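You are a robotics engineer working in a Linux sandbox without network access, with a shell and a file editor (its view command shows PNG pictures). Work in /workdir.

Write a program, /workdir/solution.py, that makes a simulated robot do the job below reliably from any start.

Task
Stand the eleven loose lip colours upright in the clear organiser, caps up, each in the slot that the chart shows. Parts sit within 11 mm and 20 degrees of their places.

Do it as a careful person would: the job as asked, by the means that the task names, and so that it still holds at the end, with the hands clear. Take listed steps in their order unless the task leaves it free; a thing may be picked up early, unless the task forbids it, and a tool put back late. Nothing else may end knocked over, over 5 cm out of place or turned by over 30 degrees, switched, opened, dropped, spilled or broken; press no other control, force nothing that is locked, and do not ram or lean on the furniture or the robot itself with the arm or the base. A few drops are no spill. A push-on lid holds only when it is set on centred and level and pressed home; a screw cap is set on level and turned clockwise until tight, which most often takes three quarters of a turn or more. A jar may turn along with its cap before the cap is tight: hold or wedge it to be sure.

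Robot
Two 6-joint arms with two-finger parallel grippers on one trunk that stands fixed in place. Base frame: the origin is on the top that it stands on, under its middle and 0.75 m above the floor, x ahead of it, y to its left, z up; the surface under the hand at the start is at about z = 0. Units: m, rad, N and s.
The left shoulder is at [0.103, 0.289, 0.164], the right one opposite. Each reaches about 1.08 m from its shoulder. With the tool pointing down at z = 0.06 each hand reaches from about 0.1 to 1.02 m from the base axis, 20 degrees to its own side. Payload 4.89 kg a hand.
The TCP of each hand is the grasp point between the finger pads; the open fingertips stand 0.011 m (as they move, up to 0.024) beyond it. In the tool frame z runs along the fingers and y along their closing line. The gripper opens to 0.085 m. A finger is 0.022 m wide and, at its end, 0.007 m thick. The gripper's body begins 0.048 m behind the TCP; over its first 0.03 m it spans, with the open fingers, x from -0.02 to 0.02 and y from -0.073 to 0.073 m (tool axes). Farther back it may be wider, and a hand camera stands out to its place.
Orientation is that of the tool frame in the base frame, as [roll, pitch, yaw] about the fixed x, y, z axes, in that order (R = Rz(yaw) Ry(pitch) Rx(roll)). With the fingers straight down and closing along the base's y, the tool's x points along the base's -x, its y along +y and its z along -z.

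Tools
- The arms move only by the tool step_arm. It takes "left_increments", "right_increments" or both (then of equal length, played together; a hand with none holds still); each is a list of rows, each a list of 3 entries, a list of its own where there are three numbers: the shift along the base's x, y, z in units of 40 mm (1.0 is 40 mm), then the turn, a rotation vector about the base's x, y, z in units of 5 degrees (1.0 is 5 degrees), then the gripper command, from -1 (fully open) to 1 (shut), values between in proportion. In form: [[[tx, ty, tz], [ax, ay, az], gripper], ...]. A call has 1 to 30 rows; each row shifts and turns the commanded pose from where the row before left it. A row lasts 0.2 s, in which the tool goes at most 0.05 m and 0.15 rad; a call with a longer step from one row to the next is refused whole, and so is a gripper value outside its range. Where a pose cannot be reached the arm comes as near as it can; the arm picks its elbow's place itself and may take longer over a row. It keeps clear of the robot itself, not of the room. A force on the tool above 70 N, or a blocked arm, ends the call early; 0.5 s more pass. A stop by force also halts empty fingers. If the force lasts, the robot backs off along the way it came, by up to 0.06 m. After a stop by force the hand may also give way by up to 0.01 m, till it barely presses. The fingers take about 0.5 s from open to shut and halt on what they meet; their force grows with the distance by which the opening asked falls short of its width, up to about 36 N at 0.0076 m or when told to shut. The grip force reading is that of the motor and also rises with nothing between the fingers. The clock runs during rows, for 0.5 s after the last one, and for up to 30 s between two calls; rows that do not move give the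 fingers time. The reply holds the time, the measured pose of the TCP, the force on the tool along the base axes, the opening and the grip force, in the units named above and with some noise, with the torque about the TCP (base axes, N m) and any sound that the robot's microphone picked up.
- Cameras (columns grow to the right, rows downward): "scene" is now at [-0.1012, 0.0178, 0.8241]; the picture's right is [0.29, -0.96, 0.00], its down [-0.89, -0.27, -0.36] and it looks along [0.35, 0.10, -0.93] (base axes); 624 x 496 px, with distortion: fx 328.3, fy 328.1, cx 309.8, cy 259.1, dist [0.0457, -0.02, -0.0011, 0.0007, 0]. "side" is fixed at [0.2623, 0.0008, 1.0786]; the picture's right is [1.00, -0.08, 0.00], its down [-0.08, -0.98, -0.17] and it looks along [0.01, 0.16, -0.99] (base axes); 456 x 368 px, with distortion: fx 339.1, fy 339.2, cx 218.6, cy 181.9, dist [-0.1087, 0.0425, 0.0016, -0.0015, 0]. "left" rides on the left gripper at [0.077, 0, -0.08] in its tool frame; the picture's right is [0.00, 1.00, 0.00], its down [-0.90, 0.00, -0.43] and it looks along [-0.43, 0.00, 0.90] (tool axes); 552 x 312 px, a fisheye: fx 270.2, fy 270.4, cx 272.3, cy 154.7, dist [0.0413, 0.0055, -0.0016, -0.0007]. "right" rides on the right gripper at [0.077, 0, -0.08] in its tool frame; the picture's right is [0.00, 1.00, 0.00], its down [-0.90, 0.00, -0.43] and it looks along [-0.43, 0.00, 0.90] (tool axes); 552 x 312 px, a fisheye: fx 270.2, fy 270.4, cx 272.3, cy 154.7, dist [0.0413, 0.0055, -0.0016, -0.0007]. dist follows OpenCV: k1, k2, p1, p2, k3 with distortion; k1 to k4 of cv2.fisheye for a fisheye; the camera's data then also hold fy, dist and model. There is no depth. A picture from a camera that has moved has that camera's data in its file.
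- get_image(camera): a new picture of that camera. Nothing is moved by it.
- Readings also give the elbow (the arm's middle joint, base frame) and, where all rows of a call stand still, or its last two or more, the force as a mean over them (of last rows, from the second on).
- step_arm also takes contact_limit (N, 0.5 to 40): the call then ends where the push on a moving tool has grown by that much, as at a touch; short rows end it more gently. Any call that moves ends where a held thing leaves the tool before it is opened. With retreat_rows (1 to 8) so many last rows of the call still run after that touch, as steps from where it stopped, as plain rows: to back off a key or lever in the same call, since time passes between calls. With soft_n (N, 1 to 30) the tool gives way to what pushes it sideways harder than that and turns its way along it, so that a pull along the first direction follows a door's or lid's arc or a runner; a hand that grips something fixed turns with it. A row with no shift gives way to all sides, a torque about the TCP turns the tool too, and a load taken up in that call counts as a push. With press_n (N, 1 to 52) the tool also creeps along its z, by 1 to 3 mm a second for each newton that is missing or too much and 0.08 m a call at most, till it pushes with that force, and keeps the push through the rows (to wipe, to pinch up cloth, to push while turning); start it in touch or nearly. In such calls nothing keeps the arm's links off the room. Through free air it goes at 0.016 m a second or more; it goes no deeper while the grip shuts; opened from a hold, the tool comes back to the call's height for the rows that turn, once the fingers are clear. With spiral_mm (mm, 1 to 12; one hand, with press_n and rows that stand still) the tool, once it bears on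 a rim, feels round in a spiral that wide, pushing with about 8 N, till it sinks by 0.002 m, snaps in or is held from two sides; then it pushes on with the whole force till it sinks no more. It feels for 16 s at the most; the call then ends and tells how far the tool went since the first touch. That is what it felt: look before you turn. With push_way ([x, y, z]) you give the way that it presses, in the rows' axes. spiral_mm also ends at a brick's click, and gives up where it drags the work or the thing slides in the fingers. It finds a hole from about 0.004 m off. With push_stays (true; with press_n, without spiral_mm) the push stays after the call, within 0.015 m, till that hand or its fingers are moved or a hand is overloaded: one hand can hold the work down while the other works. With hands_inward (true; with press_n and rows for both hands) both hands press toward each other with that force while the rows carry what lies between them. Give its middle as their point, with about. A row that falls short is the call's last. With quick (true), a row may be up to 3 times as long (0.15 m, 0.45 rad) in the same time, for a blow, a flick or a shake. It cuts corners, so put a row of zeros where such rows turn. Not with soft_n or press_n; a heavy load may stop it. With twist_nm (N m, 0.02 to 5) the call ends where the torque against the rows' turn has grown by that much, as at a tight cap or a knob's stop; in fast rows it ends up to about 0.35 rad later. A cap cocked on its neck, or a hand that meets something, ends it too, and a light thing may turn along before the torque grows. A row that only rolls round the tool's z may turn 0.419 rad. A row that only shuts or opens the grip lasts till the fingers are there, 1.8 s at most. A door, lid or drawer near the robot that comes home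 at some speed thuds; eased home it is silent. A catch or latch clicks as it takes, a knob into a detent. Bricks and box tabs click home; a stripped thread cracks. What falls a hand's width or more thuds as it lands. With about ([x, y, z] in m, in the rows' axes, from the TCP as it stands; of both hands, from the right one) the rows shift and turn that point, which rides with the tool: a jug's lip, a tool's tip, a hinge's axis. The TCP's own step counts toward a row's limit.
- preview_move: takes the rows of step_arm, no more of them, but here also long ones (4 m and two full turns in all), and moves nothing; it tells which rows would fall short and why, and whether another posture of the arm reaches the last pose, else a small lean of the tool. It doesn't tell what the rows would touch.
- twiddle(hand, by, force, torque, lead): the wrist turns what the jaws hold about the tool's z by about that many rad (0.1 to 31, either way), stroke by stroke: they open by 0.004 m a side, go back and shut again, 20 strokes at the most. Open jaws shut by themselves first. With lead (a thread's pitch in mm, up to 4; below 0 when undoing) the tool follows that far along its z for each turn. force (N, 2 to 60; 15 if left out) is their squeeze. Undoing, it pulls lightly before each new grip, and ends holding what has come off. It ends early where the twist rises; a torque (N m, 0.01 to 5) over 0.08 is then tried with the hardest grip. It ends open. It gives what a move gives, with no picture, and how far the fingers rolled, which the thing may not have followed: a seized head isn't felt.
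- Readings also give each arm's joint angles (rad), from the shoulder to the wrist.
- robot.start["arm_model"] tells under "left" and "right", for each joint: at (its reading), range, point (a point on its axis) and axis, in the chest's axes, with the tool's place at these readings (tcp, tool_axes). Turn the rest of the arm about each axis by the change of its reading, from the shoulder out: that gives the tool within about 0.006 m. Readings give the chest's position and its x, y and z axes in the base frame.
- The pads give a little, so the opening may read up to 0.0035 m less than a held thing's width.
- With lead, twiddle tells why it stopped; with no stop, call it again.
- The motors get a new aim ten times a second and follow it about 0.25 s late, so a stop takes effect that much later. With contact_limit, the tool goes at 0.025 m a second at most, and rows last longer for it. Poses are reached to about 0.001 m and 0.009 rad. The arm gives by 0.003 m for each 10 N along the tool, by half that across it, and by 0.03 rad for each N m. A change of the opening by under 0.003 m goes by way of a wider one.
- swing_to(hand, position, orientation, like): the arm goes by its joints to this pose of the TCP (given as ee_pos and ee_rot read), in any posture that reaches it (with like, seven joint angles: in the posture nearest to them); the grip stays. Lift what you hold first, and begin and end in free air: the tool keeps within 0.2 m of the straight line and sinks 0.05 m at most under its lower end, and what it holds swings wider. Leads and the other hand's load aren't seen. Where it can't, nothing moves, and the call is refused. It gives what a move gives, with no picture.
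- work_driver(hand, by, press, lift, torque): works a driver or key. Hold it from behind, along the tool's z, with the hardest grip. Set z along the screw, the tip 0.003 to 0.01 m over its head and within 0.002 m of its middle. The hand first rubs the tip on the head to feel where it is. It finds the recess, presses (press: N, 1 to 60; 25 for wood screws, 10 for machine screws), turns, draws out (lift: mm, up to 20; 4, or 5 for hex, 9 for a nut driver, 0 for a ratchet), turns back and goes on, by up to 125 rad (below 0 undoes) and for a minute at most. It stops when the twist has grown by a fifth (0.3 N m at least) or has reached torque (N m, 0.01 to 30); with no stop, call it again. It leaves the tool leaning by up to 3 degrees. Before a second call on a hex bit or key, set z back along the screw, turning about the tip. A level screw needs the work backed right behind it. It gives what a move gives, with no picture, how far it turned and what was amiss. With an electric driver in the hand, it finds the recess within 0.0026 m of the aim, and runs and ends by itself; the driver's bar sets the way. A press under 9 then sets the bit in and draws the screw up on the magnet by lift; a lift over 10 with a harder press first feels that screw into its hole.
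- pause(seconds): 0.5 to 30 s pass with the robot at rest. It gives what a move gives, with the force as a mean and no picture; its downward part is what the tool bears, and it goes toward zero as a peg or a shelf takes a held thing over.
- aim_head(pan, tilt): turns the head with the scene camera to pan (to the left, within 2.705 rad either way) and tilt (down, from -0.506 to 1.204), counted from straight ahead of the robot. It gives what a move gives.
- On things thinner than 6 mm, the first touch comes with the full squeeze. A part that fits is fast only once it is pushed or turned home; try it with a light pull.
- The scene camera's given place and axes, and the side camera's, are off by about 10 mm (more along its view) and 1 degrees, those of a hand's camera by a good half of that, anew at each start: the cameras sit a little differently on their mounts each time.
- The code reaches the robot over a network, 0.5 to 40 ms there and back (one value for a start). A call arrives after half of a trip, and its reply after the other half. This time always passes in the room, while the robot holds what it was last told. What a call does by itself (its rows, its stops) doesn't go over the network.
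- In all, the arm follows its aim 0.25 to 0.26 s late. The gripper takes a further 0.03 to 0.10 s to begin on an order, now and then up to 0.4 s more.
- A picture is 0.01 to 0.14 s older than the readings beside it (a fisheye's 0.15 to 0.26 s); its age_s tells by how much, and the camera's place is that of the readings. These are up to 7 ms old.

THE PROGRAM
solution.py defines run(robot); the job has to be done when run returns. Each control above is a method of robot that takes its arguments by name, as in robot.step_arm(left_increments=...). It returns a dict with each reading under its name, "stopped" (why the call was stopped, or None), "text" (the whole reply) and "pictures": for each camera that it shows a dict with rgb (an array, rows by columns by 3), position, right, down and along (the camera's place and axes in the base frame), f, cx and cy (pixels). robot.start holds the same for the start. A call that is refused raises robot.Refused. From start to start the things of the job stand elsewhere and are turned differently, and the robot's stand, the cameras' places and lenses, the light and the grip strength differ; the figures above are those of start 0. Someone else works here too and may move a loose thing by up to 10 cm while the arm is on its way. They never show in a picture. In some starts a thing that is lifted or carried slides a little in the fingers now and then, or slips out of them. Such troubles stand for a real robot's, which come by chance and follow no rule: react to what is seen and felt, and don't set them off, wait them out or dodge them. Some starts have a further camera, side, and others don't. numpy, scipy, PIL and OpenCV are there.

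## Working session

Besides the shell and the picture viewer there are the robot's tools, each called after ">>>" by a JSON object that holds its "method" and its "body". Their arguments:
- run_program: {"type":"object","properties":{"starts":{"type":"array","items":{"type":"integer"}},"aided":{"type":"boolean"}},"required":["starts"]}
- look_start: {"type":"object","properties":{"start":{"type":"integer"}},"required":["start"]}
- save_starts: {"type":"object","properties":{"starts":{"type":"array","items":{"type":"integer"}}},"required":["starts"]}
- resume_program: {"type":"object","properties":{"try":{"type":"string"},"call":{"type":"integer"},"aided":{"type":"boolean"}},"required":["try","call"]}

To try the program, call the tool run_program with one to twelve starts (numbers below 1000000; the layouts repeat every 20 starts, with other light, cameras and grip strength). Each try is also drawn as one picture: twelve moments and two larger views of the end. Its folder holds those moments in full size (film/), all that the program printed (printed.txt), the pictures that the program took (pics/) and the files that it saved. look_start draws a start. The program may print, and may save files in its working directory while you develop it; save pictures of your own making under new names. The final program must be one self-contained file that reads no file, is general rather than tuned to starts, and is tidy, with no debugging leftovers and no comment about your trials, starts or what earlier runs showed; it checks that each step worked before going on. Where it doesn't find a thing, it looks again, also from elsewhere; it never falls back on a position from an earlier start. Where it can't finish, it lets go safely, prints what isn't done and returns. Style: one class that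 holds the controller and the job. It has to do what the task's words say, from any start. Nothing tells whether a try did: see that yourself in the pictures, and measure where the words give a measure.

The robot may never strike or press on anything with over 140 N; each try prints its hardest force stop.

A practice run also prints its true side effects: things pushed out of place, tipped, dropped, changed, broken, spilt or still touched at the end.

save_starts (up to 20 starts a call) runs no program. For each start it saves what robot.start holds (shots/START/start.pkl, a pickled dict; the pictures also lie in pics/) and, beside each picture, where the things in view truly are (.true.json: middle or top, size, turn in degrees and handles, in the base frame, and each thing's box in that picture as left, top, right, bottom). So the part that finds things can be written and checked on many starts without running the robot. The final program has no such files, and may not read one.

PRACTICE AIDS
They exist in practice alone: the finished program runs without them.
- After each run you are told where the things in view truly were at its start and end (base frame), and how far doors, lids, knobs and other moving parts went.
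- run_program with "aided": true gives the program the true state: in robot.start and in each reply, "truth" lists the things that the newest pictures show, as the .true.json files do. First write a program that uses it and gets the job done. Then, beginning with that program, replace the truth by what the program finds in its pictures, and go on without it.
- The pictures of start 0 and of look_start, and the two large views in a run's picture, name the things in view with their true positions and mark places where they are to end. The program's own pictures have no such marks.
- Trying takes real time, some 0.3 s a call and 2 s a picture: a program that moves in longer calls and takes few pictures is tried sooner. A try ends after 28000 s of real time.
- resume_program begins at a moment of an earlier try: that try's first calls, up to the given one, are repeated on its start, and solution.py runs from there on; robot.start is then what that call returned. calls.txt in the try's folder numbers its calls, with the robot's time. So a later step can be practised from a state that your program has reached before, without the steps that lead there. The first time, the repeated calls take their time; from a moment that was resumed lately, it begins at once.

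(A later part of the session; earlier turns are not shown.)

View /workdir/tmp/a.png

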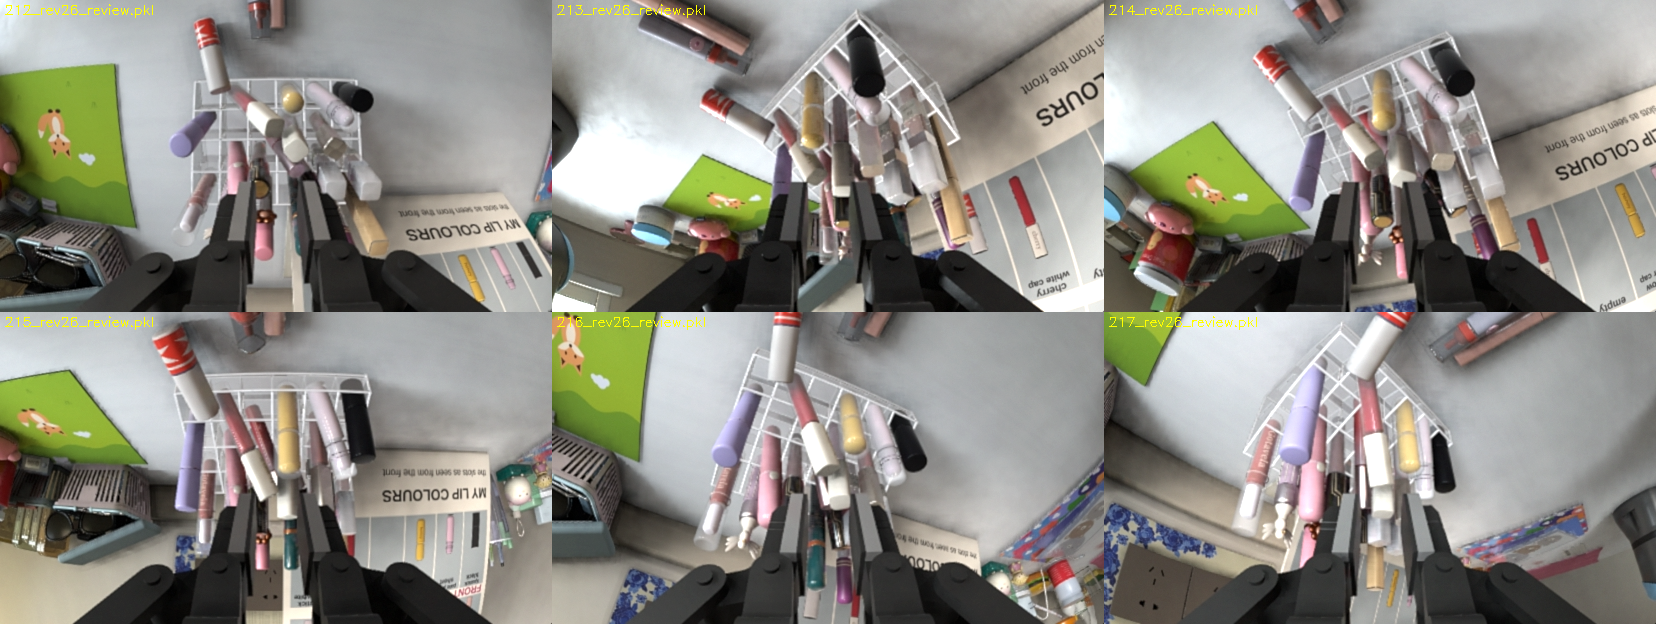

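```bash
cd /workdir && ls && cat mk.sh && wc -l dev/*.py && sed -n 1,330p dev/main.py
```

```text
__pycache__
aid1.py
base1.py
dev
ed.py
explib.py
fit0.py
lg.sh
lg2.sh
m.py
m2.py
mk.sh
mont.py
near.py
off.py
pics
rev.py
runs
shots
solution.py
start0
t.py
t2.py
t_hover.py
t_sight.py
tmp
trk.py
up.py
vis0.py
#!/bin/bash
cd /workdir; cat dev/main.py > solution.py; for h in "$@"; do cat dev/$h.py >> solution.py; done; python -m py_compile solution.py
    44 dev/hbase.py
    20 dev/hdata.py
    81 dev/hdrop.py
    14 dev/hreach.py
    56 dev/hrun.py
     5 dev/hx.py
  1223 dev/main.py
   156 dev/v1.py
    97 dev/v2.py
  1136 dev/v3.py
  1201 dev/v4.py
  4033 total
"""Stand the eleven loose lip colours in the clear organiser, caps up, as the chart shows.

The right arm is parked and the left one does the work, guided by its hand camera. A lying
tube is first laid on a free part of the desk, then taken by its cap with the hand at 45 degrees,
so that a quarter turn of the hand stands it up. Every move is checked beforehand against a model
of the hand and of the things seen, and every step is checked afterwards.

A pose is [x, y, z, yaw, tilt]: the TCP in metres, then degrees. At tilt 0 the fingers point down;
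a positive tilt swings them toward the yaw direction, with the camera underneath.
A tone is (brightness, red, blue), as logarithms relative to the bare desk.
"""
from copy import copy
from functools import lru_cache
from itertools import islice, product
from types import SimpleNamespace

import cv2
import numpy as np
from scipy.ndimage import map_coordinates
from scipy.optimize import least_squares, linear_sum_assignment
from scipy.spatial.distance import cdist
from scipy.spatial.transform import Rotation

# Diameter, length and height of the seam under the cap, then the coloured bands from the foot up:
# from, to, width (all in mm) and tone.
TUBES = {
    "red and white lipstick": (20, 73, 28, [(0, 28, 20, -.35, .53, -.04), (28, 73, 20, .08, .01, 0)]),
    "black lipstick": (19, 69, 26, [(0, 69, 19, -1.4, 0, .02)]),
    "yellow gloss": (22, 83, 49, [(6, 48, 15.5, -.06, .13, -.28), (48, 78, 15.5, -.03, .12, -.27)]),
    "pale pink gloss": (18, 80, 50, [(3.5, 48.5, 14, 0, .1, .01), (48.5, 73.5, 12, -.05, .08, .03)]),
    "lilac gloss": (18, 95, 63.5, [(1.5, 18.5, 15, -.3, .085, .04), (18.5, 96.5, 17.5, -.35, .075, .18)]),
    "grey gloss": (17, 97, 34, [(11, 25.5, 6, -.52, .26, -.04), (25.5, 33, 16.5, -.52, .52, -.08),
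                                (33, 96.5, 17, -.18, .02, .04)]),
    "rose gloss": (13, 95, 61.5, [(1, 39, 13, -.5, .53, -.01), (39, 62, 13, -.29, .26, 0),
                                  (62, 96, 13, -.11, .12, -.04)]),
    "mauve gloss": (15, 100, 64, [(7.5, 64, 11.5, -.18, .19, .055), (64, 101, 15, .04, .03, -.05)]),
    "coral gloss": (14, 97, 59.5, [(7, 59, 11.5, -.3, .38, -.045), (59, 97, 14, -.15, .07, -.09)]),
    "nude gloss": (13, 118, 75.5, [(0, 75.5, 13, -.13, .21, -.075), (75.5, 118, 13, -.14, .2, -.09)]),
    "cherry gloss": (15, 100, 64, [(7.5, 64, 11.5, -.37, .41, .005), (64, 101, 15, .02, .03, -.05)]),
}

# The organiser: four rows of six slots under a rim that rises toward the back.
PITCH = np.array([.02588, .02616])
FRONT_RIM, RIM_RISE = .0177, .461
SLOT_WIDTH, SLOT_FLOORS = .024, (.003, .008)
BACK_ROW_TOPS = {2: .119, 3: .149}

# The chart: its lean, the width of a cell, the spans of the front and the second row up its face,
# and the tones of each drawing in two stretches above the foot of its cell.
CHART_LEAN, CHART_CELL = 71, .0517
CHART_ROWS = ((.09, .205), (.221, .339))
CHART_HEIGHTS = np.r_[np.linspace(.016, .028, 5), np.linspace(.038, .047, 5)]
DRAWINGS = {
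    "red and white lipstick": (-.15, .5, -.06, .15, .08, -.02),
    "black lipstick": (-1.16, .05, 0, -1.17, .05, 0),
    "yellow gloss": (-.27, .26, -.8, -.2, .23, -.75),
    "pale pink gloss": (.08, .22, .07, .05, .22, .07),
    "lilac gloss": (-.08, .1, .14, -.1, .1, .19),
    "grey gloss": (-.4, .48, -.06, -.02, .15, .06),
    "rose gloss": (-.4, .6, 0, -.24, .35, .01),
    "mauve gloss": (-.3, .41, .13, -.3, .4, .13),
    "coral gloss": (-.39, .72, -.09, -.38, .71, -.09),
    "nude gloss": (.03, .24, -.06, .03, .24, -.06),
    "cherry gloss": (-.66, .95, .09, -.67, .96, .09),
}

# The hand, in the tool frame.
FULL_OPENING = .085
PAD_HALF, PAD_TIP = .011, .0243
PAD_CORNER = np.array([-PAD_HALF, 0, PAD_TIP])
CAMERA = np.array([.077, 0, -.08])
SIGHT = np.array([-.32, 0, .947])
FINGER_BOXES = np.array([[(-.011, 0, -.014), (.011, .0072, PAD_TIP)], [(-.0075, 0, -.014), (.0075, .0135, .0185)],
                         [(-.014, -.002, -.034), (.014, .034, -.013)]])
BODY_BOXES = np.array([[(-.02, -.073, -.085), (.02, .073, -.034)], [(-.056, -.04, -.14), (.065, .04, -.068)],
                       [(.06, -.018, -.1), (.096, .018, -.062)], [(-.045, -.045, -.3), (.045, .045, -.14)]])
WRIST_BACK, WRIST_LINK, WRIST_SIDE, WRIST_RADIUS = .242, .1, .134, .058
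# The arm's root, with the margin that it keeps round itself: aside from its axis, height and radius.
SHOULDER_BALLS = np.array([(0, .05, .1), (0, .12, .085), (.04, .163, .085), (.1, .163, .085), (.158, .163, .085),
                           (.138, .23, .075), (.138, .3, .075)])
POST = np.array([-.08, 0])

# Free play of the open fingers round a tube, and the lengths of rows for free, close and feeling moves.
GRIP_PLAY, RELEASE_PLAY = .012, .004
BRISK, CAREFUL, FEELING = .035, .01, .0015
TOUCH_FORCE = 3
# Places where a tube may be laid for the grip on its cap (ahead and left of the organiser), and places
# on which the search for a missing tube looks.
STAGES = list(product((.05, .07, .025, -.02), (.19, .24, .15, .29)))
SEARCH_SPOTS = [(-.09, .28), (-.09, .06), (-.09, -.16), (.03, .22), (-.22, .14), (-.22, -.1), (.03, -.2), (-.02, 0)]
# How high the hand keeps over the desk while a tube may stand unseen on it, and otherwise.
HIGH_HEADROOM, LOW_HEADROOM = .085, .02
SEAT_YAWS = np.arange(-80, 81, 5.)
MOST_FAILURES = 5

UP = np.array([0, 0, 1.])
TONES = np.array([[1 / 3, 1 / 3, 1 / 3], [1, -1, 0], [0, -1, 1]], np.float32)


def heading(degrees):
    angle = np.radians(degrees)
    return np.stack([np.cos(angle), np.sin(angle), 0 * angle], -1)


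def bearing(vector):
    return np.degrees(np.arctan2(vector[..., 1], vector[..., 0]))


def unit(vector):
    return vector / (np.linalg.norm(vector, axis=-1, keepdims=True) + 1e-12)


def tool_axes(yaw, tilt):
    turn = Rotation.from_euler("ZY", np.stack([yaw, np.negative(tilt)], -1), degrees=True)
    return turn.as_matrix() * [-1, 1, -1]


def shifted(pose, shift):
    return np.r_[pose[:3] + shift, pose[3:]]


def sample(image, pixels):
    return cv2.remap(image, pixels.astype(np.float32), None, cv2.INTER_LINEAR)


def likeness(tone, wanted):
    """How well a tone agrees with the wanted one, from 0 to 1."""
    colour = np.abs(wanted[1:])
    error = (tone - wanted) / np.r_[.25 + .15 * abs(wanted[0]), .025 + .16 * colour + .04 * colour.max() - .02 * wanted[0]]
    return np.exp(-.5 * (error ** 2).sum(-1))


def contrast(difference):
    """How distinct a difference of tones is, from 0 to 1."""
    size = np.linalg.norm(difference / [.2, .06, .06], axis=-1)
    return size / (size + .7)


class LipColourJob:
    """The controller and the job. A step that fails raises RuntimeError, and the job takes it up anew."""

    def __init__(self, robot):
        self.robot = robot
        self.readings = dict(robot.start)
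        self.base = np.array(robot.start["arm_model"]["left"]["point"][0]) * [1, 1, 0]
        self.opening = {"left": FULL_OPENING, "right": FULL_OPENING}
        self.mount = np.zeros(6)
        self.desk_tint = None
        self.organiser = None
        self.chart = None
        self.headroom = HIGH_HEADROOM
        self.held = None
        self.seat_rooms = None
        self.tubes = []
        for name, (diameter, length, seam, bands) in TUBES.items():
            self.tubes.append(SimpleNamespace(
                name=name, radius=diameter / 2e3, length=length / 1e3, seam=seam / 1e3,
                bands=np.array(bands) / [1e3, 1e3, 1e3, 1, 1, 1],
                foot=None, axis=None, last_seen=None, slot=None, placed=False, ruled_out=[], failures=0))

    # ------------------------------------------------------------------ moving

    def tool(self, hand="left"):
        """The measured place and axes of the tool."""
        axes = Rotation.from_euler("xyz", self.readings[hand + "_ee_rot"]).as_matrix()
        return np.array(self.readings[hand + "_ee_pos"]), axes

    def pose(self, hand="left"):
        """The measured pose, with the yaw wound up as far as the wrist is."""
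        place, axes = self.tool(hand)
        yaw, pitch, _ = Rotation.from_matrix(axes * [-1, 1, -1]).as_euler("ZYX", degrees=True)
        joints = np.degrees(self.readings[hand + "_joint angles"])
        wound = (joints[-1] - joints[0]) * (1 if hand == "left" else -1)
        return np.r_[place, yaw + 360 * round((wound - yaw) / 360), -pitch]

    @staticmethod
    def subdivide(path, step, turn):
        """Poses in small steps along a path, with a rest at each corner."""
        poses = []
        for a, b in zip(path, path[1:]):
            count = np.ceil(max(np.linalg.norm(b[:3] - a[:3]) / step, np.linalg.norm(b[3:] - a[3:]) / turn))
            poses += list(np.linspace(a, b, int(count) + 1)) if count else []
        return np.array(poses or path[:1])

    def grip_command(self, hand):
        return float(np.clip(1 - 2 * self.opening[hand] / FULL_OPENING, -1, 1))

    def rows(self, path, step, turn, hand="left"):
        poses = self.subdivide([self.pose(hand)] + list(path), step, turn)
        axes = tool_axes(poses[:, 3], poses[:, 4])
        axes[0] = self.tool(hand)[1]
        return [[((b[:3] - a[:3]) / .04).tolist(),
                 (Rotation.from_matrix(new @ old.T).as_rotvec(degrees=True) / 5).tolist(), self.grip_command(hand)]
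                for a, b, old, new in zip(poses, poses[1:], axes, axes[1:])]

    def play(self, rows, hand="left", **options):
        """Play rows; tell whether they were stopped, and notice a tube that has gone."""
        stopped = None
        for first in range(0, len(rows), 30):
            reply = self.robot.step_arm(**{hand + "_increments": rows[first:first + 30]}, **options)
            self.readings.update(reply)
            stopped = reply["stopped"] or "short by" in reply["text"]
            if stopped:
                break
        if self.held and not self.has(self.held.tube):
            tube = self.held.tube
            tube.last_seen = self.held_place()[0] + tube.length / 2 * self.held_place()[1]
            tube.foot = self.held = None
            self.set_opening(2 * tube.radius)
            raise RuntimeError(f"the {tube.name} left the fingers")
        return bool(stopped)

    def move(self, path, step=BRISK, hand="left"):
        self.play(self.rows(path, step, 7, hand), hand)
        error = self.pose(hand) - path[-1]
        if np.linalg.norm(error[:3]) > .008 or np.abs(error[3:]).max() > 3:
            raise RuntimeError(f"the {hand} arm did not get where it was sent")

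    def slide(self, *legs, **options):
        """Shift the tool without turning it; each leg is a shift and the length of its rows."""
        rows = []
        for shift, step in legs:
            count = max(int(np.ceil(np.linalg.norm(shift) / step)), 1)
            rows += [[(shift / count / .04).tolist(), [0, 0, 0], self.grip_command("left")]] * count
        return self.play(rows, **options)

    def feel(self, point, step):
        """Bring the TCP gently to a point; tells whether it met something. A true touch comes again at once."""
        touch = None
        for _ in range(5):
            if not self.slide((point - self.tool()[0], step), contact_limit=TOUCH_FORCE):
                return False
            if touch is not None and np.linalg.norm(self.tool()[0] - touch) < .0012:
                break
            touch, step = self.tool()[0], min(step, FEELING)
        return True

    def set_opening(self, width):
        if width != self.opening["left"]:
            self.opening["left"] = width
            self.play([[[0, 0, 0], [0, 0, 0], self.grip_command("left")]])

    def has(self, tube):
        return abs(self.readings["left_grip_width"] - 2 * tube.radius) < .0035

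    def objection(self, path):
        """Why the arm could not follow a path; empty where it can."""
        rows = next((rows for rows in (self.rows(path, step, 300 * step) for step in (.03, .05, .08, .15, .3))
                     if len(rows) <= 30), None)
        try:
            text = self.robot.preview_move(left_increments=rows)["text"] if rows else ""
        except self.robot.Refused:
            return "refused"
        return text if "short" in text else ""

    # ------------------------------------------------------------------ keeping clear

    @staticmethod
    def hand_boxes(opening):
        finger = FINGER_BOXES + [0, opening / 2, 0]
        return np.concatenate([finger, np.sort(finger * [1, -1, 1], axis=1), BODY_BOXES])

    @staticmethod
    def tube_balls(foot, axis, radius, length, margin=0):
        """A tube as balls (x, y, z, radius): a string along its axis and a ring at either end."""
        string = foot + np.linspace(radius, length - radius, int(length / .005))[:, None] * axis
        across = unit(np.cross(axis, [.6, .5, .62]))
        ring = heading(np.arange(0, 360, 36)) @ [across, np.cross(axis, across), axis] * (radius - .002)
        rings = np.vstack([foot + .002 * axis + ring, foot + (length - .002) * axis + ring])
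        return np.vstack([np.insert(string, 3, radius + margin, 1), np.insert(rings, 3, .002 + margin, 1)])

    def on_rim(self, row, column, organiser=None):
        """Points of the rim's plane, counted in slots from the front and from the left."""
        x, y, yaw, rise = self.organiser if organiser is None else organiser
        back, left = np.asarray(row)[..., None] * PITCH[0], (3 - np.asarray(column)[..., None]) * PITCH[1]
        return [x, y, FRONT_RIM + rise] + back * (heading(yaw) + RIM_RISE * UP) + left * heading(yaw + 90)

    def slot_floor(self, slot):
        return np.r_[self.on_rim(slot[0] + .5, slot[1] + .5)[:2], SLOT_FLOORS[slot[0]]]

    def balls_of(self, tube, margin=0):
        return self.tube_balls(tube.foot, tube.axis, tube.radius, tube.length, margin)

    def organiser_balls(self):
        """The organiser and the tubes in its back rows."""
        grid = np.array([(i, j) for i in range(13) for j in range(19) if i % 3 == 0 or j % 3 == 0]) / 3
        rim = self.on_rim(*grid.T)
        wall = rim[(grid[:, 0] == 0) | (grid[:, 1] % 6 == 0)] * [1, 1, .5]
        balls = [np.insert(np.vstack([rim, wall]), 3, .002, 1)]
        for (row, top), column in product(BACK_ROW_TOPS.items(), range(6)):
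            foot = self.on_rim(row + .5, column + .5)
            balls.append(self.tube_balls(foot, UP, .009, top - foot[2], .002))
        return np.vstack(balls)

    def fixed_balls(self):
        """The organiser and the clutter at both ends of the desk."""
        x, y = self.organiser[:2]
        books = [(x + ahead, y + .44 + left, 0, .03) for ahead, left in product(np.arange(-.12, .16, .025), (0, .04, .08))]
        toys = [(x + ahead, y - .43, .06, .07) for ahead in np.arange(-.04, .2, .04)]
        return np.vstack([self.organiser_balls(), books, toys])

    def obstacles(self, but=None):
        balls = [self.fixed_balls()] + [
            self.balls_of(tube, 0 if not self.is_on_desk(tube) else .004 if tube.axis[2] > .5 else .001)
            for tube in self.tubes if tube.foot is not None and tube is not but and not (self.held and tube is self.held.tube)]
        if self.headroom == HIGH_HEADROOM and any(tube.last_seen is not None for tube in self.missing()):
            balls.append([(*self.on_rim(row, column)[:2], .1, .03) for row, column in product((0, 1.5), range(7))])
        return np.vstack(balls)

    def wrist(self, poses):
        """Centres of balls that cover the wrist's links, and the direction that the arm points in."""
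        along = tool_axes(poses[:, 3], poses[:, 4])[:, :, 2]
        centre = poses[:, :3] - WRIST_BACK * along
        span = np.linalg.norm((centre - self.base)[:, :2], axis=1)
        pointing = bearing(centre - self.base) + np.degrees(np.arcsin(np.minimum(WRIST_SIDE / span, 1)))
        side = heading(pointing + 90)
        link = WRIST_LINK * unit(np.cross(side, along))
        return np.stack([centre + k * link + j * WRIST_SIDE * side
                         for k, j in ((0, 0), (.5, 0), (1.2, 0), (1, .5), (1, 1))], 1), pointing

    def hand_gaps(self, poses, opening, centres, radii, most):
        """For each pose, how far the hand stays from some balls, up to a distance that is plenty."""
        gaps = np.full(len(poses), most)
        local = (centres - poses[:, None, :3]) @ tool_axes(poses[:, 3], poses[:, 4])
        for low, high in self.hand_boxes(opening):
            pose, ball = np.nonzero(np.abs(local[..., 2] - (low[2] + high[2]) / 2) < (high[2] - low[2]) / 2 + radii + most)
            outside = np.maximum(low - local[pose, ball], local[pose, ball] - high)
            distance = np.linalg.norm(np.maximum(outside, 0), axis=1) + np.minimum(outside.max(1), 0)
            np.minimum.at(gaps, pose, distance - radii[ball])
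        return gaps
```

```bash
cd /workdir && sed -n 330,760p dev/main.py
```

```text
        return gaps

    def reach(self, poses):
        """Roughly how far each pose is inside the arm's reach: off its shoulder, both bases and the post
        between them, and short of full stretch and of the wrist's end stop."""
        centres, pointing = self.wrist(poses)
        own, other, post = [np.linalg.norm(centres[..., :2] - axis, axis=2)
                            for axis in (self.base[:2], self.base[:2] * [1, -1], POST)]
        shoulder = self.base + heading(pointing - 90)[:, None] * SHOULDER_BALLS[:, :1] + SHOULDER_BALLS[:, 1:2] * UP
        return np.min([self.hand_gaps(poses, .035, shoulder, SHOULDER_BALLS[:, 2], .15),
                       own[:, 0] - .22 - .5 * np.maximum(.33 - centres[:, 0, 2], 0), other.min(1) - .11,
                       post.min(1) - .1, .81 - own[:, -1], (170 - np.abs(poses[:, 3] - pointing)) / 500], 0)

    def clearance(self, poses, opening, balls, held=None):
        """For each pose, how far the hand, the wrist and a held tube stay from the balls and the chart,
        and how high they stay over the desk."""
        places, axes = poses[:, :3], tool_axes(poses[:, 3], poses[:, 4])
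        gaps = self.hand_gaps(poses, opening, balls[:, :3], balls[:, 3], .03)
        centres = self.wrist(poses)[0]
        radii = np.full(centres.shape[1], WRIST_RADIUS)
        if held:
            own = self.tube_balls(held.foot, held.axis, held.tube.radius, held.tube.length)
            centres = np.hstack([centres, places[:, None] + own[:, :3] @ axes.transpose(0, 2, 1)])
            radii = np.r_[radii, own[:, 3]]
        apart = np.array([(cdist(group, balls[:, :3]) - balls[:, 3]).min(1) for group in centres])
        gaps = np.minimum(gaps, (apart - radii).min(1))
        corners = np.array([corner for box in self.hand_boxes(opening) for corner in product(*box.T)])
        points = np.hstack([centres, places[:, None] + corners @ axes.transpose(0, 2, 1)])
        radii = np.r_[radii, np.zeros(len(corners))]
        x, y, yaw = self.chart[:3] if self.chart is not None else self.organiser[:3] + [.125, 0, 0]
        facing = np.cos(np.radians(CHART_LEAN)) * UP - np.sin(np.radians(CHART_LEAN)) * heading(yaw)
        gaps = np.minimum(gaps, ((points - [x, y, 0]) @ facing - radii).min(1) - .008)
        return gaps, (points[..., 2] - radii).min(1)

    def room(self, poses, opening, balls, held=None, floor=-.002):
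        """The clearance of poses; -1 for those that are too low or out of reach."""
        poses = np.array(poses)
        gaps, heights = self.clearance(poses, opening, balls, held)
        return np.where((self.reach(poses) > 0) & (heights > floor), gaps, -1)

    def finger_gap(self):
        return 2 * self.held.tube.radius if self.held else self.opening["left"]

    def is_clear(self, path, balls, margin):
        """A path has to keep a margin from everything and its headroom over the desk, though above its ends
        it may be as close and as low as they are."""
        poses = self.subdivide(path, .008, 4)
        reach = self.reach(poses)
        if reach.min() < min(reach[0], reach[-1], 0) - .002:
            return False
        gaps, heights = self.clearance(poses, self.finger_gap(), balls, self.held)
        travel = np.r_[0, np.cumsum(np.linalg.norm(np.diff(poses, axis=0) * [1, 1, 0, .002, .002], axis=1))]

        def kept(values, plenty, slope):
            needed = np.minimum(values[0] + slope * travel, values[-1] + slope * (travel[-1] - travel))
            return (values >= np.minimum(needed, plenty) - .001).all()

        return kept(gaps, margin, .15) and kept(heights, self.headroom, .3)

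    def route(self, goal, then=()):
        """The lowest clear way to a pose, from which the arm can go on through the poses given; or None."""
        here, balls, lane = self.pose(), self.obstacles(), self.organiser[0] - .06
        climbs = (.03, .06, 1) if abs(goal[2] - here[2]) > .06 else (1,)
        direct = []
        for lift, climb, detour in product((0, .02, .045, .08, .13, .2), climbs, range(4)):
            height = max(here[2], goal[2]) + lift
            first, last = [shifted(end, min(height - end[2], lift + climb) * UP) for end in (here, goal)]
            middle = (first + last) / 2
            between = ([], [np.r_[first[:3], middle[3], last[4]]], [np.r_[lane, middle[1:]]],
                       [np.r_[lane, first[1:]], np.r_[lane, last[1:]]])[detour]
            direct.append([first] + between + [last, goal])
        roundabout = [[shifted(here, lift * UP), np.r_[.32, y, .24, here[3], 0], np.r_[.32, y, .24, goal[3], 0],
                       shifted(goal, lift * UP), goal] for lift, y in product((.06, .12), (0, .12))]
        for margin, paths in product((.008, .002), (direct, roundabout)):
            for path in islice((path for path in paths if self.is_clear([here] + path, balls, margin)), 2):
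                objection = self.objection(path + list(then))
                if not objection:
                    return path
                if "no clear posture" in objection:
                    return None
        return None

    def travel(self, goal, then=()):
        path = self.route(goal, then)
        if path:
            self.move(path)
        return bool(path)

    # ------------------------------------------------------------------ seeing

    def look(self):
        """Let the arm settle and take a picture with the left hand's camera."""
        self.readings.update(self.robot.pause(seconds=.5))
        picture = self.robot.get_image(camera="left")["pictures"]["left"]
        return self.develop(picture, *self.tool(), self.readings["left_grip_width"])

    def develop(self, picture, place, axes, opening):
        logs = np.log(cv2.GaussianBlur(picture["rgb"].astype(np.float32), (0, 0), .6) + 8)
        view = SimpleNamespace(
            origin=np.array(picture["position"]), tool=(place, axes), opening=opening, grey=logs.mean(2),
            axes=Rotation.from_matrix(np.array([picture[k] for k in ("right", "down", "along")]).T).as_matrix(),
            focal=np.array([picture["f"], picture["fy"]]), centre=np.array([picture["cx"], picture["cy"]]),
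            distortion=np.array(picture["dist"], float))
        self.mask_fingers(view)
        tone = view.raw = logs @ TONES.T
        if self.desk_tint is None:
            self.desk_tint = np.median(tone[:150, 100:-100, 1:].reshape(-1, 2), 0)
        desk = view.valid * np.exp(-(((tone[..., 1:] - self.desk_tint) / .08) ** 2).sum(2))
        level = np.median(view.grey[desk >= min(.4, desk.max())])
        desk = desk * np.exp(-((view.grey - level - .15) / .5) ** 2)
        sums = cv2.resize(np.dstack([tone * desk[..., None], desk]).astype(np.float32), None, fx=.125, fy=.125,
                          interpolation=cv2.INTER_AREA)
        sums = cv2.GaussianBlur(sums, (0, 0), 3) + .01 * np.r_[level, self.desk_tint, 1]
        view.tone = (tone - cv2.resize(sums[..., :3] / sums[..., 3:], tone.shape[1::-1])).astype(np.float32)
        return view

    def mask_fingers(self, view):
        view.valid = np.ones(view.grey.shape, np.float32)
        lattice = np.array(list(product((0, .5, 1), repeat=3)))
        for low, high in self.hand_boxes(view.opening)[:7]:
            self.hide(view, view.tool[0] + (low + lattice * (high - low)) @ view.tool[1].T)
        view.valid = cv2.erode(view.valid, np.ones((5, 5)))

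    def hide(self, view, points):
        cv2.fillConvexPoly(view.valid, cv2.convexHull(self.project(view, points).astype(np.int32)), 0)

    def eye(self, view, mount=None):
        mount = self.mount if mount is None else mount
        return view.origin + view.axes @ mount[:3], view.axes @ Rotation.from_rotvec(mount[3:]).as_matrix()

    def project(self, view, points, mount=None):
        origin, axes = self.eye(view, mount)
        local = (points - origin) @ axes
        radius = np.hypot(local[..., 0], local[..., 1]) + 1e-12
        angle = np.arctan2(radius, local[..., 2])
        bent = angle * np.polyval(np.r_[view.distortion[::-1], 1], angle * angle)
        return local[..., :2] * (bent / radius)[..., None] * view.focal + view.centre

    def rays(self, view, pixels):
        flat = cv2.fisheye.undistortPoints(((pixels - view.centre) / view.focal)[None], np.eye(3), view.distortion)
        return unit(np.insert(flat[0], 2, 1, 1) @ self.eye(view)[1].T)

    @staticmethod
    def viewpoint(target, yaw, tilt, distance):
        """The pose that shows a point just ahead of the fingers."""
        return np.r_[target - tool_axes(yaw, tilt) @ (CAMERA + distance * SIGHT), yaw, tilt]

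    def look_at(self, target, yaw, tilt, distance):
        """Look at a point, from farther off where there is no room; None if the arm cannot get there."""
        for further in (0, .03, .07):
            pose = self.viewpoint(target, yaw, tilt, distance + further)
            if self.room([pose], self.finger_gap(), self.obstacles(), self.held, self.headroom)[0] > .005:
                return self.look() if self.travel(pose) else None
        return None

    # ------------------------------------------------------------------ the organiser and the chart

    def find_panel(self, views, drawing, lead, step, height, lean, xs, ys, yaws):
        """Find a leaning panel by its bright lines. The drawing has a layer for the level lines and one for
        the rising lines, and begins `lead` pixels below the base line. Gives a score and x, y, yaw, rise."""
        slack, sideways = int(.012 / np.sin(np.radians(lean)) / step), int((ys[1] - ys[0]) / 2 / step)
        across = (np.arange(drawing.shape[1] + 2 * sideways) - sideways - (drawing.shape[1] - 1) / 2) * step
        along = (np.arange(drawing.shape[0] + 2 * slack) - slack - lead) * step
        best = (-np.inf, None)
        for yaw, x in product(yaws, xs):
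            left = heading(yaw + 90)
            rising = heading(yaw) * np.cos(np.radians(lean)) + UP * np.sin(np.radians(lean))
            origin = np.array([x, np.mean(ys), height])
            points = origin + across[None, :, None] * left + along[:, None, None] * rising
            total = weight = 0
            for view in views:
                pixels = self.project(view, points)
                grey, valid = sample(view.grey, pixels), sample(view.valid, pixels)[..., None]
                smooth = cv2.blur(grey, (7, 1)), cv2.blur(grey, (1, 7))
                ridges = np.dstack([layer - np.maximum(np.roll(layer, 2, axis), np.roll(layer, -2, axis))
                                    for axis, layer in enumerate(smooth)])
                total, weight = total + valid * np.clip(ridges / .05, 0, 1), weight + valid
            scores = cv2.matchTemplate(total / np.maximum(weight, 1), drawing, cv2.TM_CCORR)
            i, j = np.unravel_index(scores.argmax(), scores.shape)
            if scores[i, j] > best[0]:
                found = origin + (j - sideways) * step * left + (i - slack) * step * rising
                best = scores[i, j], np.array([found[0], found[1], yaw, found[2] - height])
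        return best

    @staticmethod
    def line_drawing(level, rising, inside):
        """Lines count for a panel inside its outline, and against it where they run on outside."""
        lines = np.dstack([level, rising]) * np.where(inside, 1, -.5)[..., None]
        return (lines / lines[lines > 0].sum()).astype(np.float32)

    def find_rim(self, views, xs, ys, yaws):
        step, lean = .0015, np.degrees(np.arctan(RIM_RISE))
        column, row = np.meshgrid(np.arange(-73, 74) * step / PITCH[1],
                                  np.arange(-24, 42) * step * np.cos(np.radians(lean)) / PITCH[0])
        drawing = self.line_drawing(*[np.exp(-((k - np.round(k)) / .05) ** 2) for k in (row, column)],
                                    (np.abs(column) < 3.15) & (row > -.15))
        return self.find_panel(views, drawing, 24, step, FRONT_RIM, lean, xs, ys, yaws)

    def find_rim_near(self, view, guess, reach):
        return self.find_rim([view], guess[0] + np.arange(-reach, reach + 1e-6, .008),
                             (guess[1] - reach, guess[1] + reach), guess[2] + np.arange(-4.5, 5, 1.5))[1]

    def rim_points(self, organiser, ahead=0):
        """Points on the walls' tops round the two free rows, each moved `ahead` along its wall."""
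        spots = np.array([.25, .5, .75]) + ahead
        grid = [(i, j + k) for i, j, k in product(range(3), range(6), spots)]
        grid += [(i + k, j) for i, j, k in product(range(2), range(7), spots)]
        return self.on_rim(*np.array(grid).T, organiser)

    def rim_profiles(self, view, organiser, mount, reach):
        """The brightness across the expected walls, in quarter pixels, and how sharply it bends."""
        pixels = self.project(view, self.rim_points(organiser), mount)
        along = unit(self.project(view, self.rim_points(organiser, .01), mount) - pixels)
        normal = along[:, ::-1] * [1, -1]
        patch = (pixels[:, None, None] + np.arange(-reach - 3, reach + 3.01, .25)[:, None, None] * normal[:, None, None]
                 + np.arange(-2, 3)[:, None] * along[:, None, None])
        grey = map_coordinates(view.grey, [patch[..., 1], patch[..., 0]], order=3, mode="nearest").mean(2)
        return pixels, normal, grey, grey[:, 12:-12] - (grey[:, 4:-20] + grey[:, 20:-4]) / 2

    def rim_marks(self, view, organiser, mount, reach):
        """Where the bright walls truly cross the picture near the expected points."""
        pixels, normal, grey, bend = self.rim_profiles(view, organiser, mount, reach)
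        ridge = grey[:, 12:-12] - np.maximum(grey[:, :-24], grey[:, 24:])
        best = np.where(ridge > ridge.max(1, keepdims=True) / 2, bend, -9).argmax(1)
        found = (ridge.max(1) > .025) & (best > 0) & (best < 8 * reach) & (sample(view.valid, pixels[None])[0] > .99)
        return pixels + (best / 4 - reach)[:, None] * normal, normal, found

    def best_columns(self, views, organiser, mount):
        """The grid also fits when it is whole columns off: take the shift that has walls all over."""
        choices = [np.r_[self.on_rim(0, column, organiser)[:2], organiser[2:]] for column in range(1, 6)]
        walls = [np.mean([np.minimum(np.abs(self.rim_profiles(view, choice, mount, 1)[3]).max(1), .04)
                          for view in views]) for choice in choices]
        return max(walls) / .04, choices[np.argmax(walls)]

    def fit_organiser(self, views):
        """Fit the organiser's pose and the camera's mount together; first tells whether the fit is sound."""
        marks = [self.rim_marks(view, self.find_rim_near(view, self.organiser, .016), self.mount, 4) for view in views]

        def errors(x):
            points = self.rim_points(np.r_[x[:3], 0])
            return np.concatenate([((self.project(view, points, x[3:]) - pixels) * normal).sum(1)[found]
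                                   for view, (pixels, normal, found) in zip(views, marks)] + [x[3:] / .02])

        x = np.r_[self.organiser[:3], self.mount]
        for loss, reach in (("soft_l1", 4), ("soft_l1", 3), ("cauchy", 2), ("cauchy", 2), ("cauchy", 2)):
            x = least_squares(errors, x, loss=loss, f_scale=.4, x_scale=[1, 1, 500, 1, 1, 1, 5, 5, 5]).x
            walls, organiser = self.best_columns(views, np.r_[x[:3], 0], x[3:])
            x[:3] = organiser[:3]
            marks = [self.rim_marks(view, np.r_[x[:3], 0], x[3:], reach) for view in views]
        agreeing = (np.abs(errors(x)[:-6]) < .8).sum() / sum(len(found) for _, _, found in marks)
        return agreeing > .6 and walls > .91, organiser, x[3:]

    def locate_organiser(self, views):
        score, self.organiser = self.find_rim(views, np.arange(.2, .46, .012), (-.35, .15), np.arange(-12, 13, 3))
        if score < .12:
            raise RuntimeError("the organiser was not found")
        for swing in (0, 12, -12):
            above = self.look_at(self.on_rim(1.2, 3), swing, -5, .26)
            if above is None:
                continue
            self.organiser = self.find_rim_near(above, self.organiser, .04) * [1, 1, 1, 0]
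            close = [self.look_at(self.on_rim(1.2, 3), yaw + swing, tilt, .21)
                     for yaw, tilt in ((-50, 28), (0, 42), (50, 28))]
            close = [above] + [view for view in close if view]
            sound, organiser, mount = self.fit_organiser(close)
            if sound and len(close) > 2:
                self.organiser, self.mount = organiser, mount
                return above
        raise RuntimeError("the organiser's slots could not be measured")

    def find_chart(self, view):
        step = .002
        column, height = np.meshgrid(np.arange(-85, 86) * step / CHART_CELL, np.arange(25, 185) * step)
        inside = (np.abs(column) < 2.5) & np.any([(height > low) & (height < high) for low, high in CHART_ROWS], 0)
        drawing = self.line_drawing(0 * column, np.exp(-((column - np.round(column)) / .04) ** 2), inside)
        x, y = self.organiser[:2]
        return self.find_panel([view], drawing, -25, step, 0, CHART_LEAN, x + np.arange(.1, .18, .005),
                               (y - .05, y + .35), np.arange(-10, 11, 2))

    def chart_slots(self, view, chart):
        """Give each tube the cell whose drawing is most like it; tells the worst misfit and the slots."""
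        x, y, yaw, rise = chart
        rising = heading(yaw) * np.cos(np.radians(CHART_LEAN)) + UP * np.sin(np.radians(CHART_LEAN))
        across, heights = np.meshgrid([-.018, -.015, -.002, 0, .002, .015, .018], CHART_HEIGHTS)
        slots, drawn = list(product(range(2), range(6))), []
        for row, column in slots:
            pixels = self.project(view, [x, y, rise] + (CHART_ROWS[row][0] + heights)[..., None] * rising
                                  + ((2.5 - column) * CHART_CELL + across)[..., None] * heading(yaw + 90))
            tone = sample(view.raw, pixels)
            tone = tone[:, 2:5].mean(1) - np.median(tone[:, [0, 1, 5, 6]], 1)
            drawn.append(tone.reshape(2, -1, 3).mean(1).ravel() + 1 - sample(view.valid, pixels).min())
        weights = np.tile([.5, 1, 1], 2)
        misfits = cdist(weights * ([DRAWINGS[tube.name] for tube in self.tubes] + [[0] * 6]), weights * drawn)
        tubes, cells = linear_sum_assignment(misfits ** 2)
        return misfits[tubes, cells].max(), [slots[cell] for cell in cells]

    def read_chart(self):
        for ahead, left, tilt in ((0, .16, 48), (0, .1, 54), (-.02, .22, 54), (-.03, .14, 42)):
            if not self.travel(np.r_[self.organiser[:2] + [ahead, left], .33, 0, tilt]):
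                continue
            view = self.look()
            found = self.find_chart(view)[1]
            charts = [found + np.r_[cells * CHART_CELL * heading(found[2] + 90), 0] for cells in (0, 1, -1)]
            (misfit, slots), chart = min(((self.chart_slots(view, chart), chart) for chart in charts),
                                         key=lambda entry: entry[0][0])
            if misfit < .28:
                self.chart = chart
                for tube, slot in zip(self.tubes, slots):
                    tube.slot = slot
                return
        raise RuntimeError("the chart could not be read")

    # ------------------------------------------------------------------ finding tubes

    def probe(self, view, tube, feet, axes):
        """For places of a tube: a function that reads the picture at points along, across and on top of it,
        how far the tube points at the camera, and the camera's distance."""
        sight = self.eye(view)[0] - feet - axes * tube.length / 2
        facing = (unit(sight) * axes).sum(1)
        toward = unit(unit(sight) - axes * facing[:, None])
        frames = np.stack([axes, np.cross(axes, toward), toward], 1)

        def read(along, across, height):
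            local = np.stack(np.broadcast_arrays(along, across, height), -1)
            pixels = self.project(view, feet[:, None] + local.reshape(len(local), -1, 3) @ frames)
            shape = (len(feet),) + local.shape[1:-1]
            return sample(view.tone, pixels).reshape(shape + (3,)), sample(view.valid, pixels).reshape(shape)

        return read, facing, np.linalg.norm(sight, axis=1)

    def match(self, view, tube, feet, axes, gap):
        """How well a tube at each of these places explains a picture, and how much that picture counts.
        Its bands must have their tones and edges, and the steps between them must be there."""
        read, facing, distance = self.probe(view, tube, feet, axes)
        logs = total = seen = 0
        for low, high, width, *wanted in tube.bands:
            count, inner = int(np.clip((high - low) / (4 * gap), 2, 9)), min(gap, .3 * width)
            across = np.array([-1, -1, 0, 1, 1]) * width / 2 + np.array([-1, 1, 0, -1, 1]) * inner
            tone, valid = read(low + (high - low) * (np.arange(count)[None, :, None] + .5) / count, across,
                               np.sqrt(np.maximum(width ** 2 / 4 - across ** 2, 0)))
            valid = valid[..., 1:4].min(2)
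            edges = np.sqrt(contrast(tone[:, :, [0, 4]] - tone[:, :, [1, 3]]).prod(2))
            score = (likeness(tone[:, :, 1:4].mean(2), np.array(wanted)) * (.25 + .75 * edges) * valid).sum(1)
            weight = valid.mean(1) * np.sqrt(high - low)
            logs, total = logs + weight * np.log(score / (valid.sum(1) + 1e-6) + .02), total + weight
            seen = seen + valid.mean(1) * (high - low) / (tube.bands[:, 1] - tube.bands[:, 0]).sum()
        sideways = np.sqrt(np.maximum(1 - facing ** 2, 0))
        joints = np.r_[tube.bands[:, 0], tube.bands[-1, 1]][:, None, None]
        radii = np.r_[tube.bands[:, 2], tube.bands[-1, 2]][:, None, None] / 2
        outline = np.ones((len(feet),) + radii.shape)
        outline[facing < 0, 0] = outline[facing > 0, -1] = -1
        tone, valid = read(joints + (gap / np.maximum(sideways, .3))[:, None, None, None] * [[-1], [1]],
                           radii * [-.45, 0, .45], radii * [.85, .95, .85] * outline)
        steps = np.diff(np.pad(tube.bands[:, 3:], ((1, 1), (0, 0))), axis=0) * [.3, 1, 1]
        found = np.diff(tone.mean(3), axis=2)[:, :, 0] * [.3, 1, 1]
        there = np.maximum((found * steps).sum(2) / ((steps ** 2).sum(1) + 1e-6), 0)
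        weights = np.maximum(contrast(steps / [.3, 1, 1]) ** 2, np.r_[.15, np.zeros(len(steps) - 2), .15])
        ends = np.where(valid.min((2, 3)) > .99, 1.5 * there / (there + .5), .5) @ weights / weights.sum()
        return (np.exp(logs / (total + 1e-9)) * (.5 + .5 * np.minimum(ends, 1)),
                np.clip((seen - .45) / .45, 0, 1) * np.clip((sideways - .15) / .35, 0, 1) * (.2 / distance) ** 2)

    def rate(self, views, tube, feet, axes, gap=.001):
        scores, weights = np.array([self.match(view, tube, feet, axes, gap) for view in views]).transpose(1, 0, 2)
        return (scores * weights).sum(0) / np.maximum(weights.sum(0), .3)

    def refine(self, views, tube, foot, axis, shifts, swings=(), steps=(.002, .001, .0005, .00025)):
        """Climb to the best match by shifting the tube, and swinging its ends, along the directions given."""
        moves = np.array(list(product((0, -1, 1), repeat=len(shifts) + len(swings))), float)
        moves = np.vstack([moves, np.outer([2, -2, 4, -4], np.eye(moves.shape[1])[0])])
        shift, swing = moves[:, :len(shifts)] @ shifts, moves[:, len(shifts):] @ np.reshape(swings, (-1, 3))
        half = tube.length / 2
        for step in steps:
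            for _ in range(8):
                axes = unit(half * axis + step * swing)
                feet = foot + half * (axis - axes) + step * shift
                scores = self.rate(views, tube, feet, axes, max(.001, 1.2 * step))
                foot, axis = feet[scores.argmax()], axes[scores.argmax()]
                if scores.argmax() == 0:
                    break
        return SimpleNamespace(score=scores.max(), foot=foot, axis=axis, middle=foot + half * axis)

    def refine_on_desk(self, views, tube, foot, axis, **options):
        if axis[2] > .5:
            return self.refine(views, tube, foot * [1, 1, 0], UP, np.eye(3)[:2], **options)
        side = np.cross(UP, axis)
        return self.refine(views, tube, np.r_[foot[:2], tube.radius], axis, [axis, side], [side], **options)

    def seam_strength(self, view, tube, sighting):
        """How plainly a line crosses the tube where the seam under its cap should be."""
        read = self.probe(view, tube, sighting.foot[None], sighting.axis[None])[0]
        across = tube.radius * np.linspace(-.6, .6, 7)
        along = tube.seam + np.arange(-.004, .0041, .0005)[None, :, None]
        grey = read(along, across, np.sqrt(tube.radius ** 2 - across ** 2))[0][0, :, :, 0].mean(1)
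        return np.abs(grey[3:-3] - (grey[:-6] + grey[6:]) / 2).max()

    def likeness_map(self, view, tube):
        """Where a picture has the tone of a tube's most telling band, and where along the tube that band is."""
        low, high, _, *key = max(tube.bands, key=lambda band: np.hypot(*band[4:]) + max(-band[3] - 1, 0))
        like = np.max([likeness(view.tone, key * np.array([1, rich, rich])) for rich in (1, 1.4)], 0)
        return cv2.GaussianBlur((like * view.valid).astype(np.float32), (0, 0), 2.5), low, high

    def on_open_desk(self, points):
        """Whether points are on the part of the desk where loose tubes can be."""
        ahead, left = (points[:, :2] - self.organiser[:2]).T
        from_base = np.hypot(points[:, 0] - self.base[0], np.abs(points[:, 1]) - self.base[1])
        return ((ahead > -.38) & (ahead < .14) & (np.abs(left - .02) < .4) & (from_base > .11)
                & ((ahead < 0) | (np.abs(left) > 3 * PITCH[1])))

    @staticmethod
    def is_on_desk(tube):
        return min(tube.foot[2], abs(tube.axis[2])) < 1e-6

    def is_near_organiser(self, points, margin):
        ahead, left = ((np.array(points) - self.on_rim(2, 3)) @ heading(self.organiser[2] + np.array([0, 90])).T).T
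        return (np.maximum(np.abs(ahead) - 2 * PITCH[0], np.abs(left) - 3 * PITCH[1]) < margin).any()

    def sightings(self, views, tube):
        """The places, lying or standing, where the pictures may show a tube; the best comes first."""
        rough = [] if tube.foot is None else [(tube.foot, tube.axis)]
        for view in views:
            like, low, high = self.likeness_map(view, tube)
            turns, along = np.array(list(product(range(0, 360, 6), np.arange(low + .002, high, .005)))).T
            peaks = np.argwhere((like == cv2.dilate(like, np.ones((15, 15)))) & (like > .15))
            if not len(peaks):
                continue
            origin, rays = self.eye(view)[0], self.rays(view, peaks[np.argsort(-like[tuple(peaks.T)]), ::-1])
            rays = rays[rays[:, 2] < -.3]
            drops = -rays / rays[:, 2:]
            for drop in drops[self.on_open_desk(origin + drops * (origin[2] - .02))][:12]:
                lying = origin + drop * (origin[2] - tube.radius) - along[:, None] * heading(turns)
                standing = (origin + drop * (origin[2] - np.arange(low, high + .004, .003)[:, None])) * [1, 1, 0]
```

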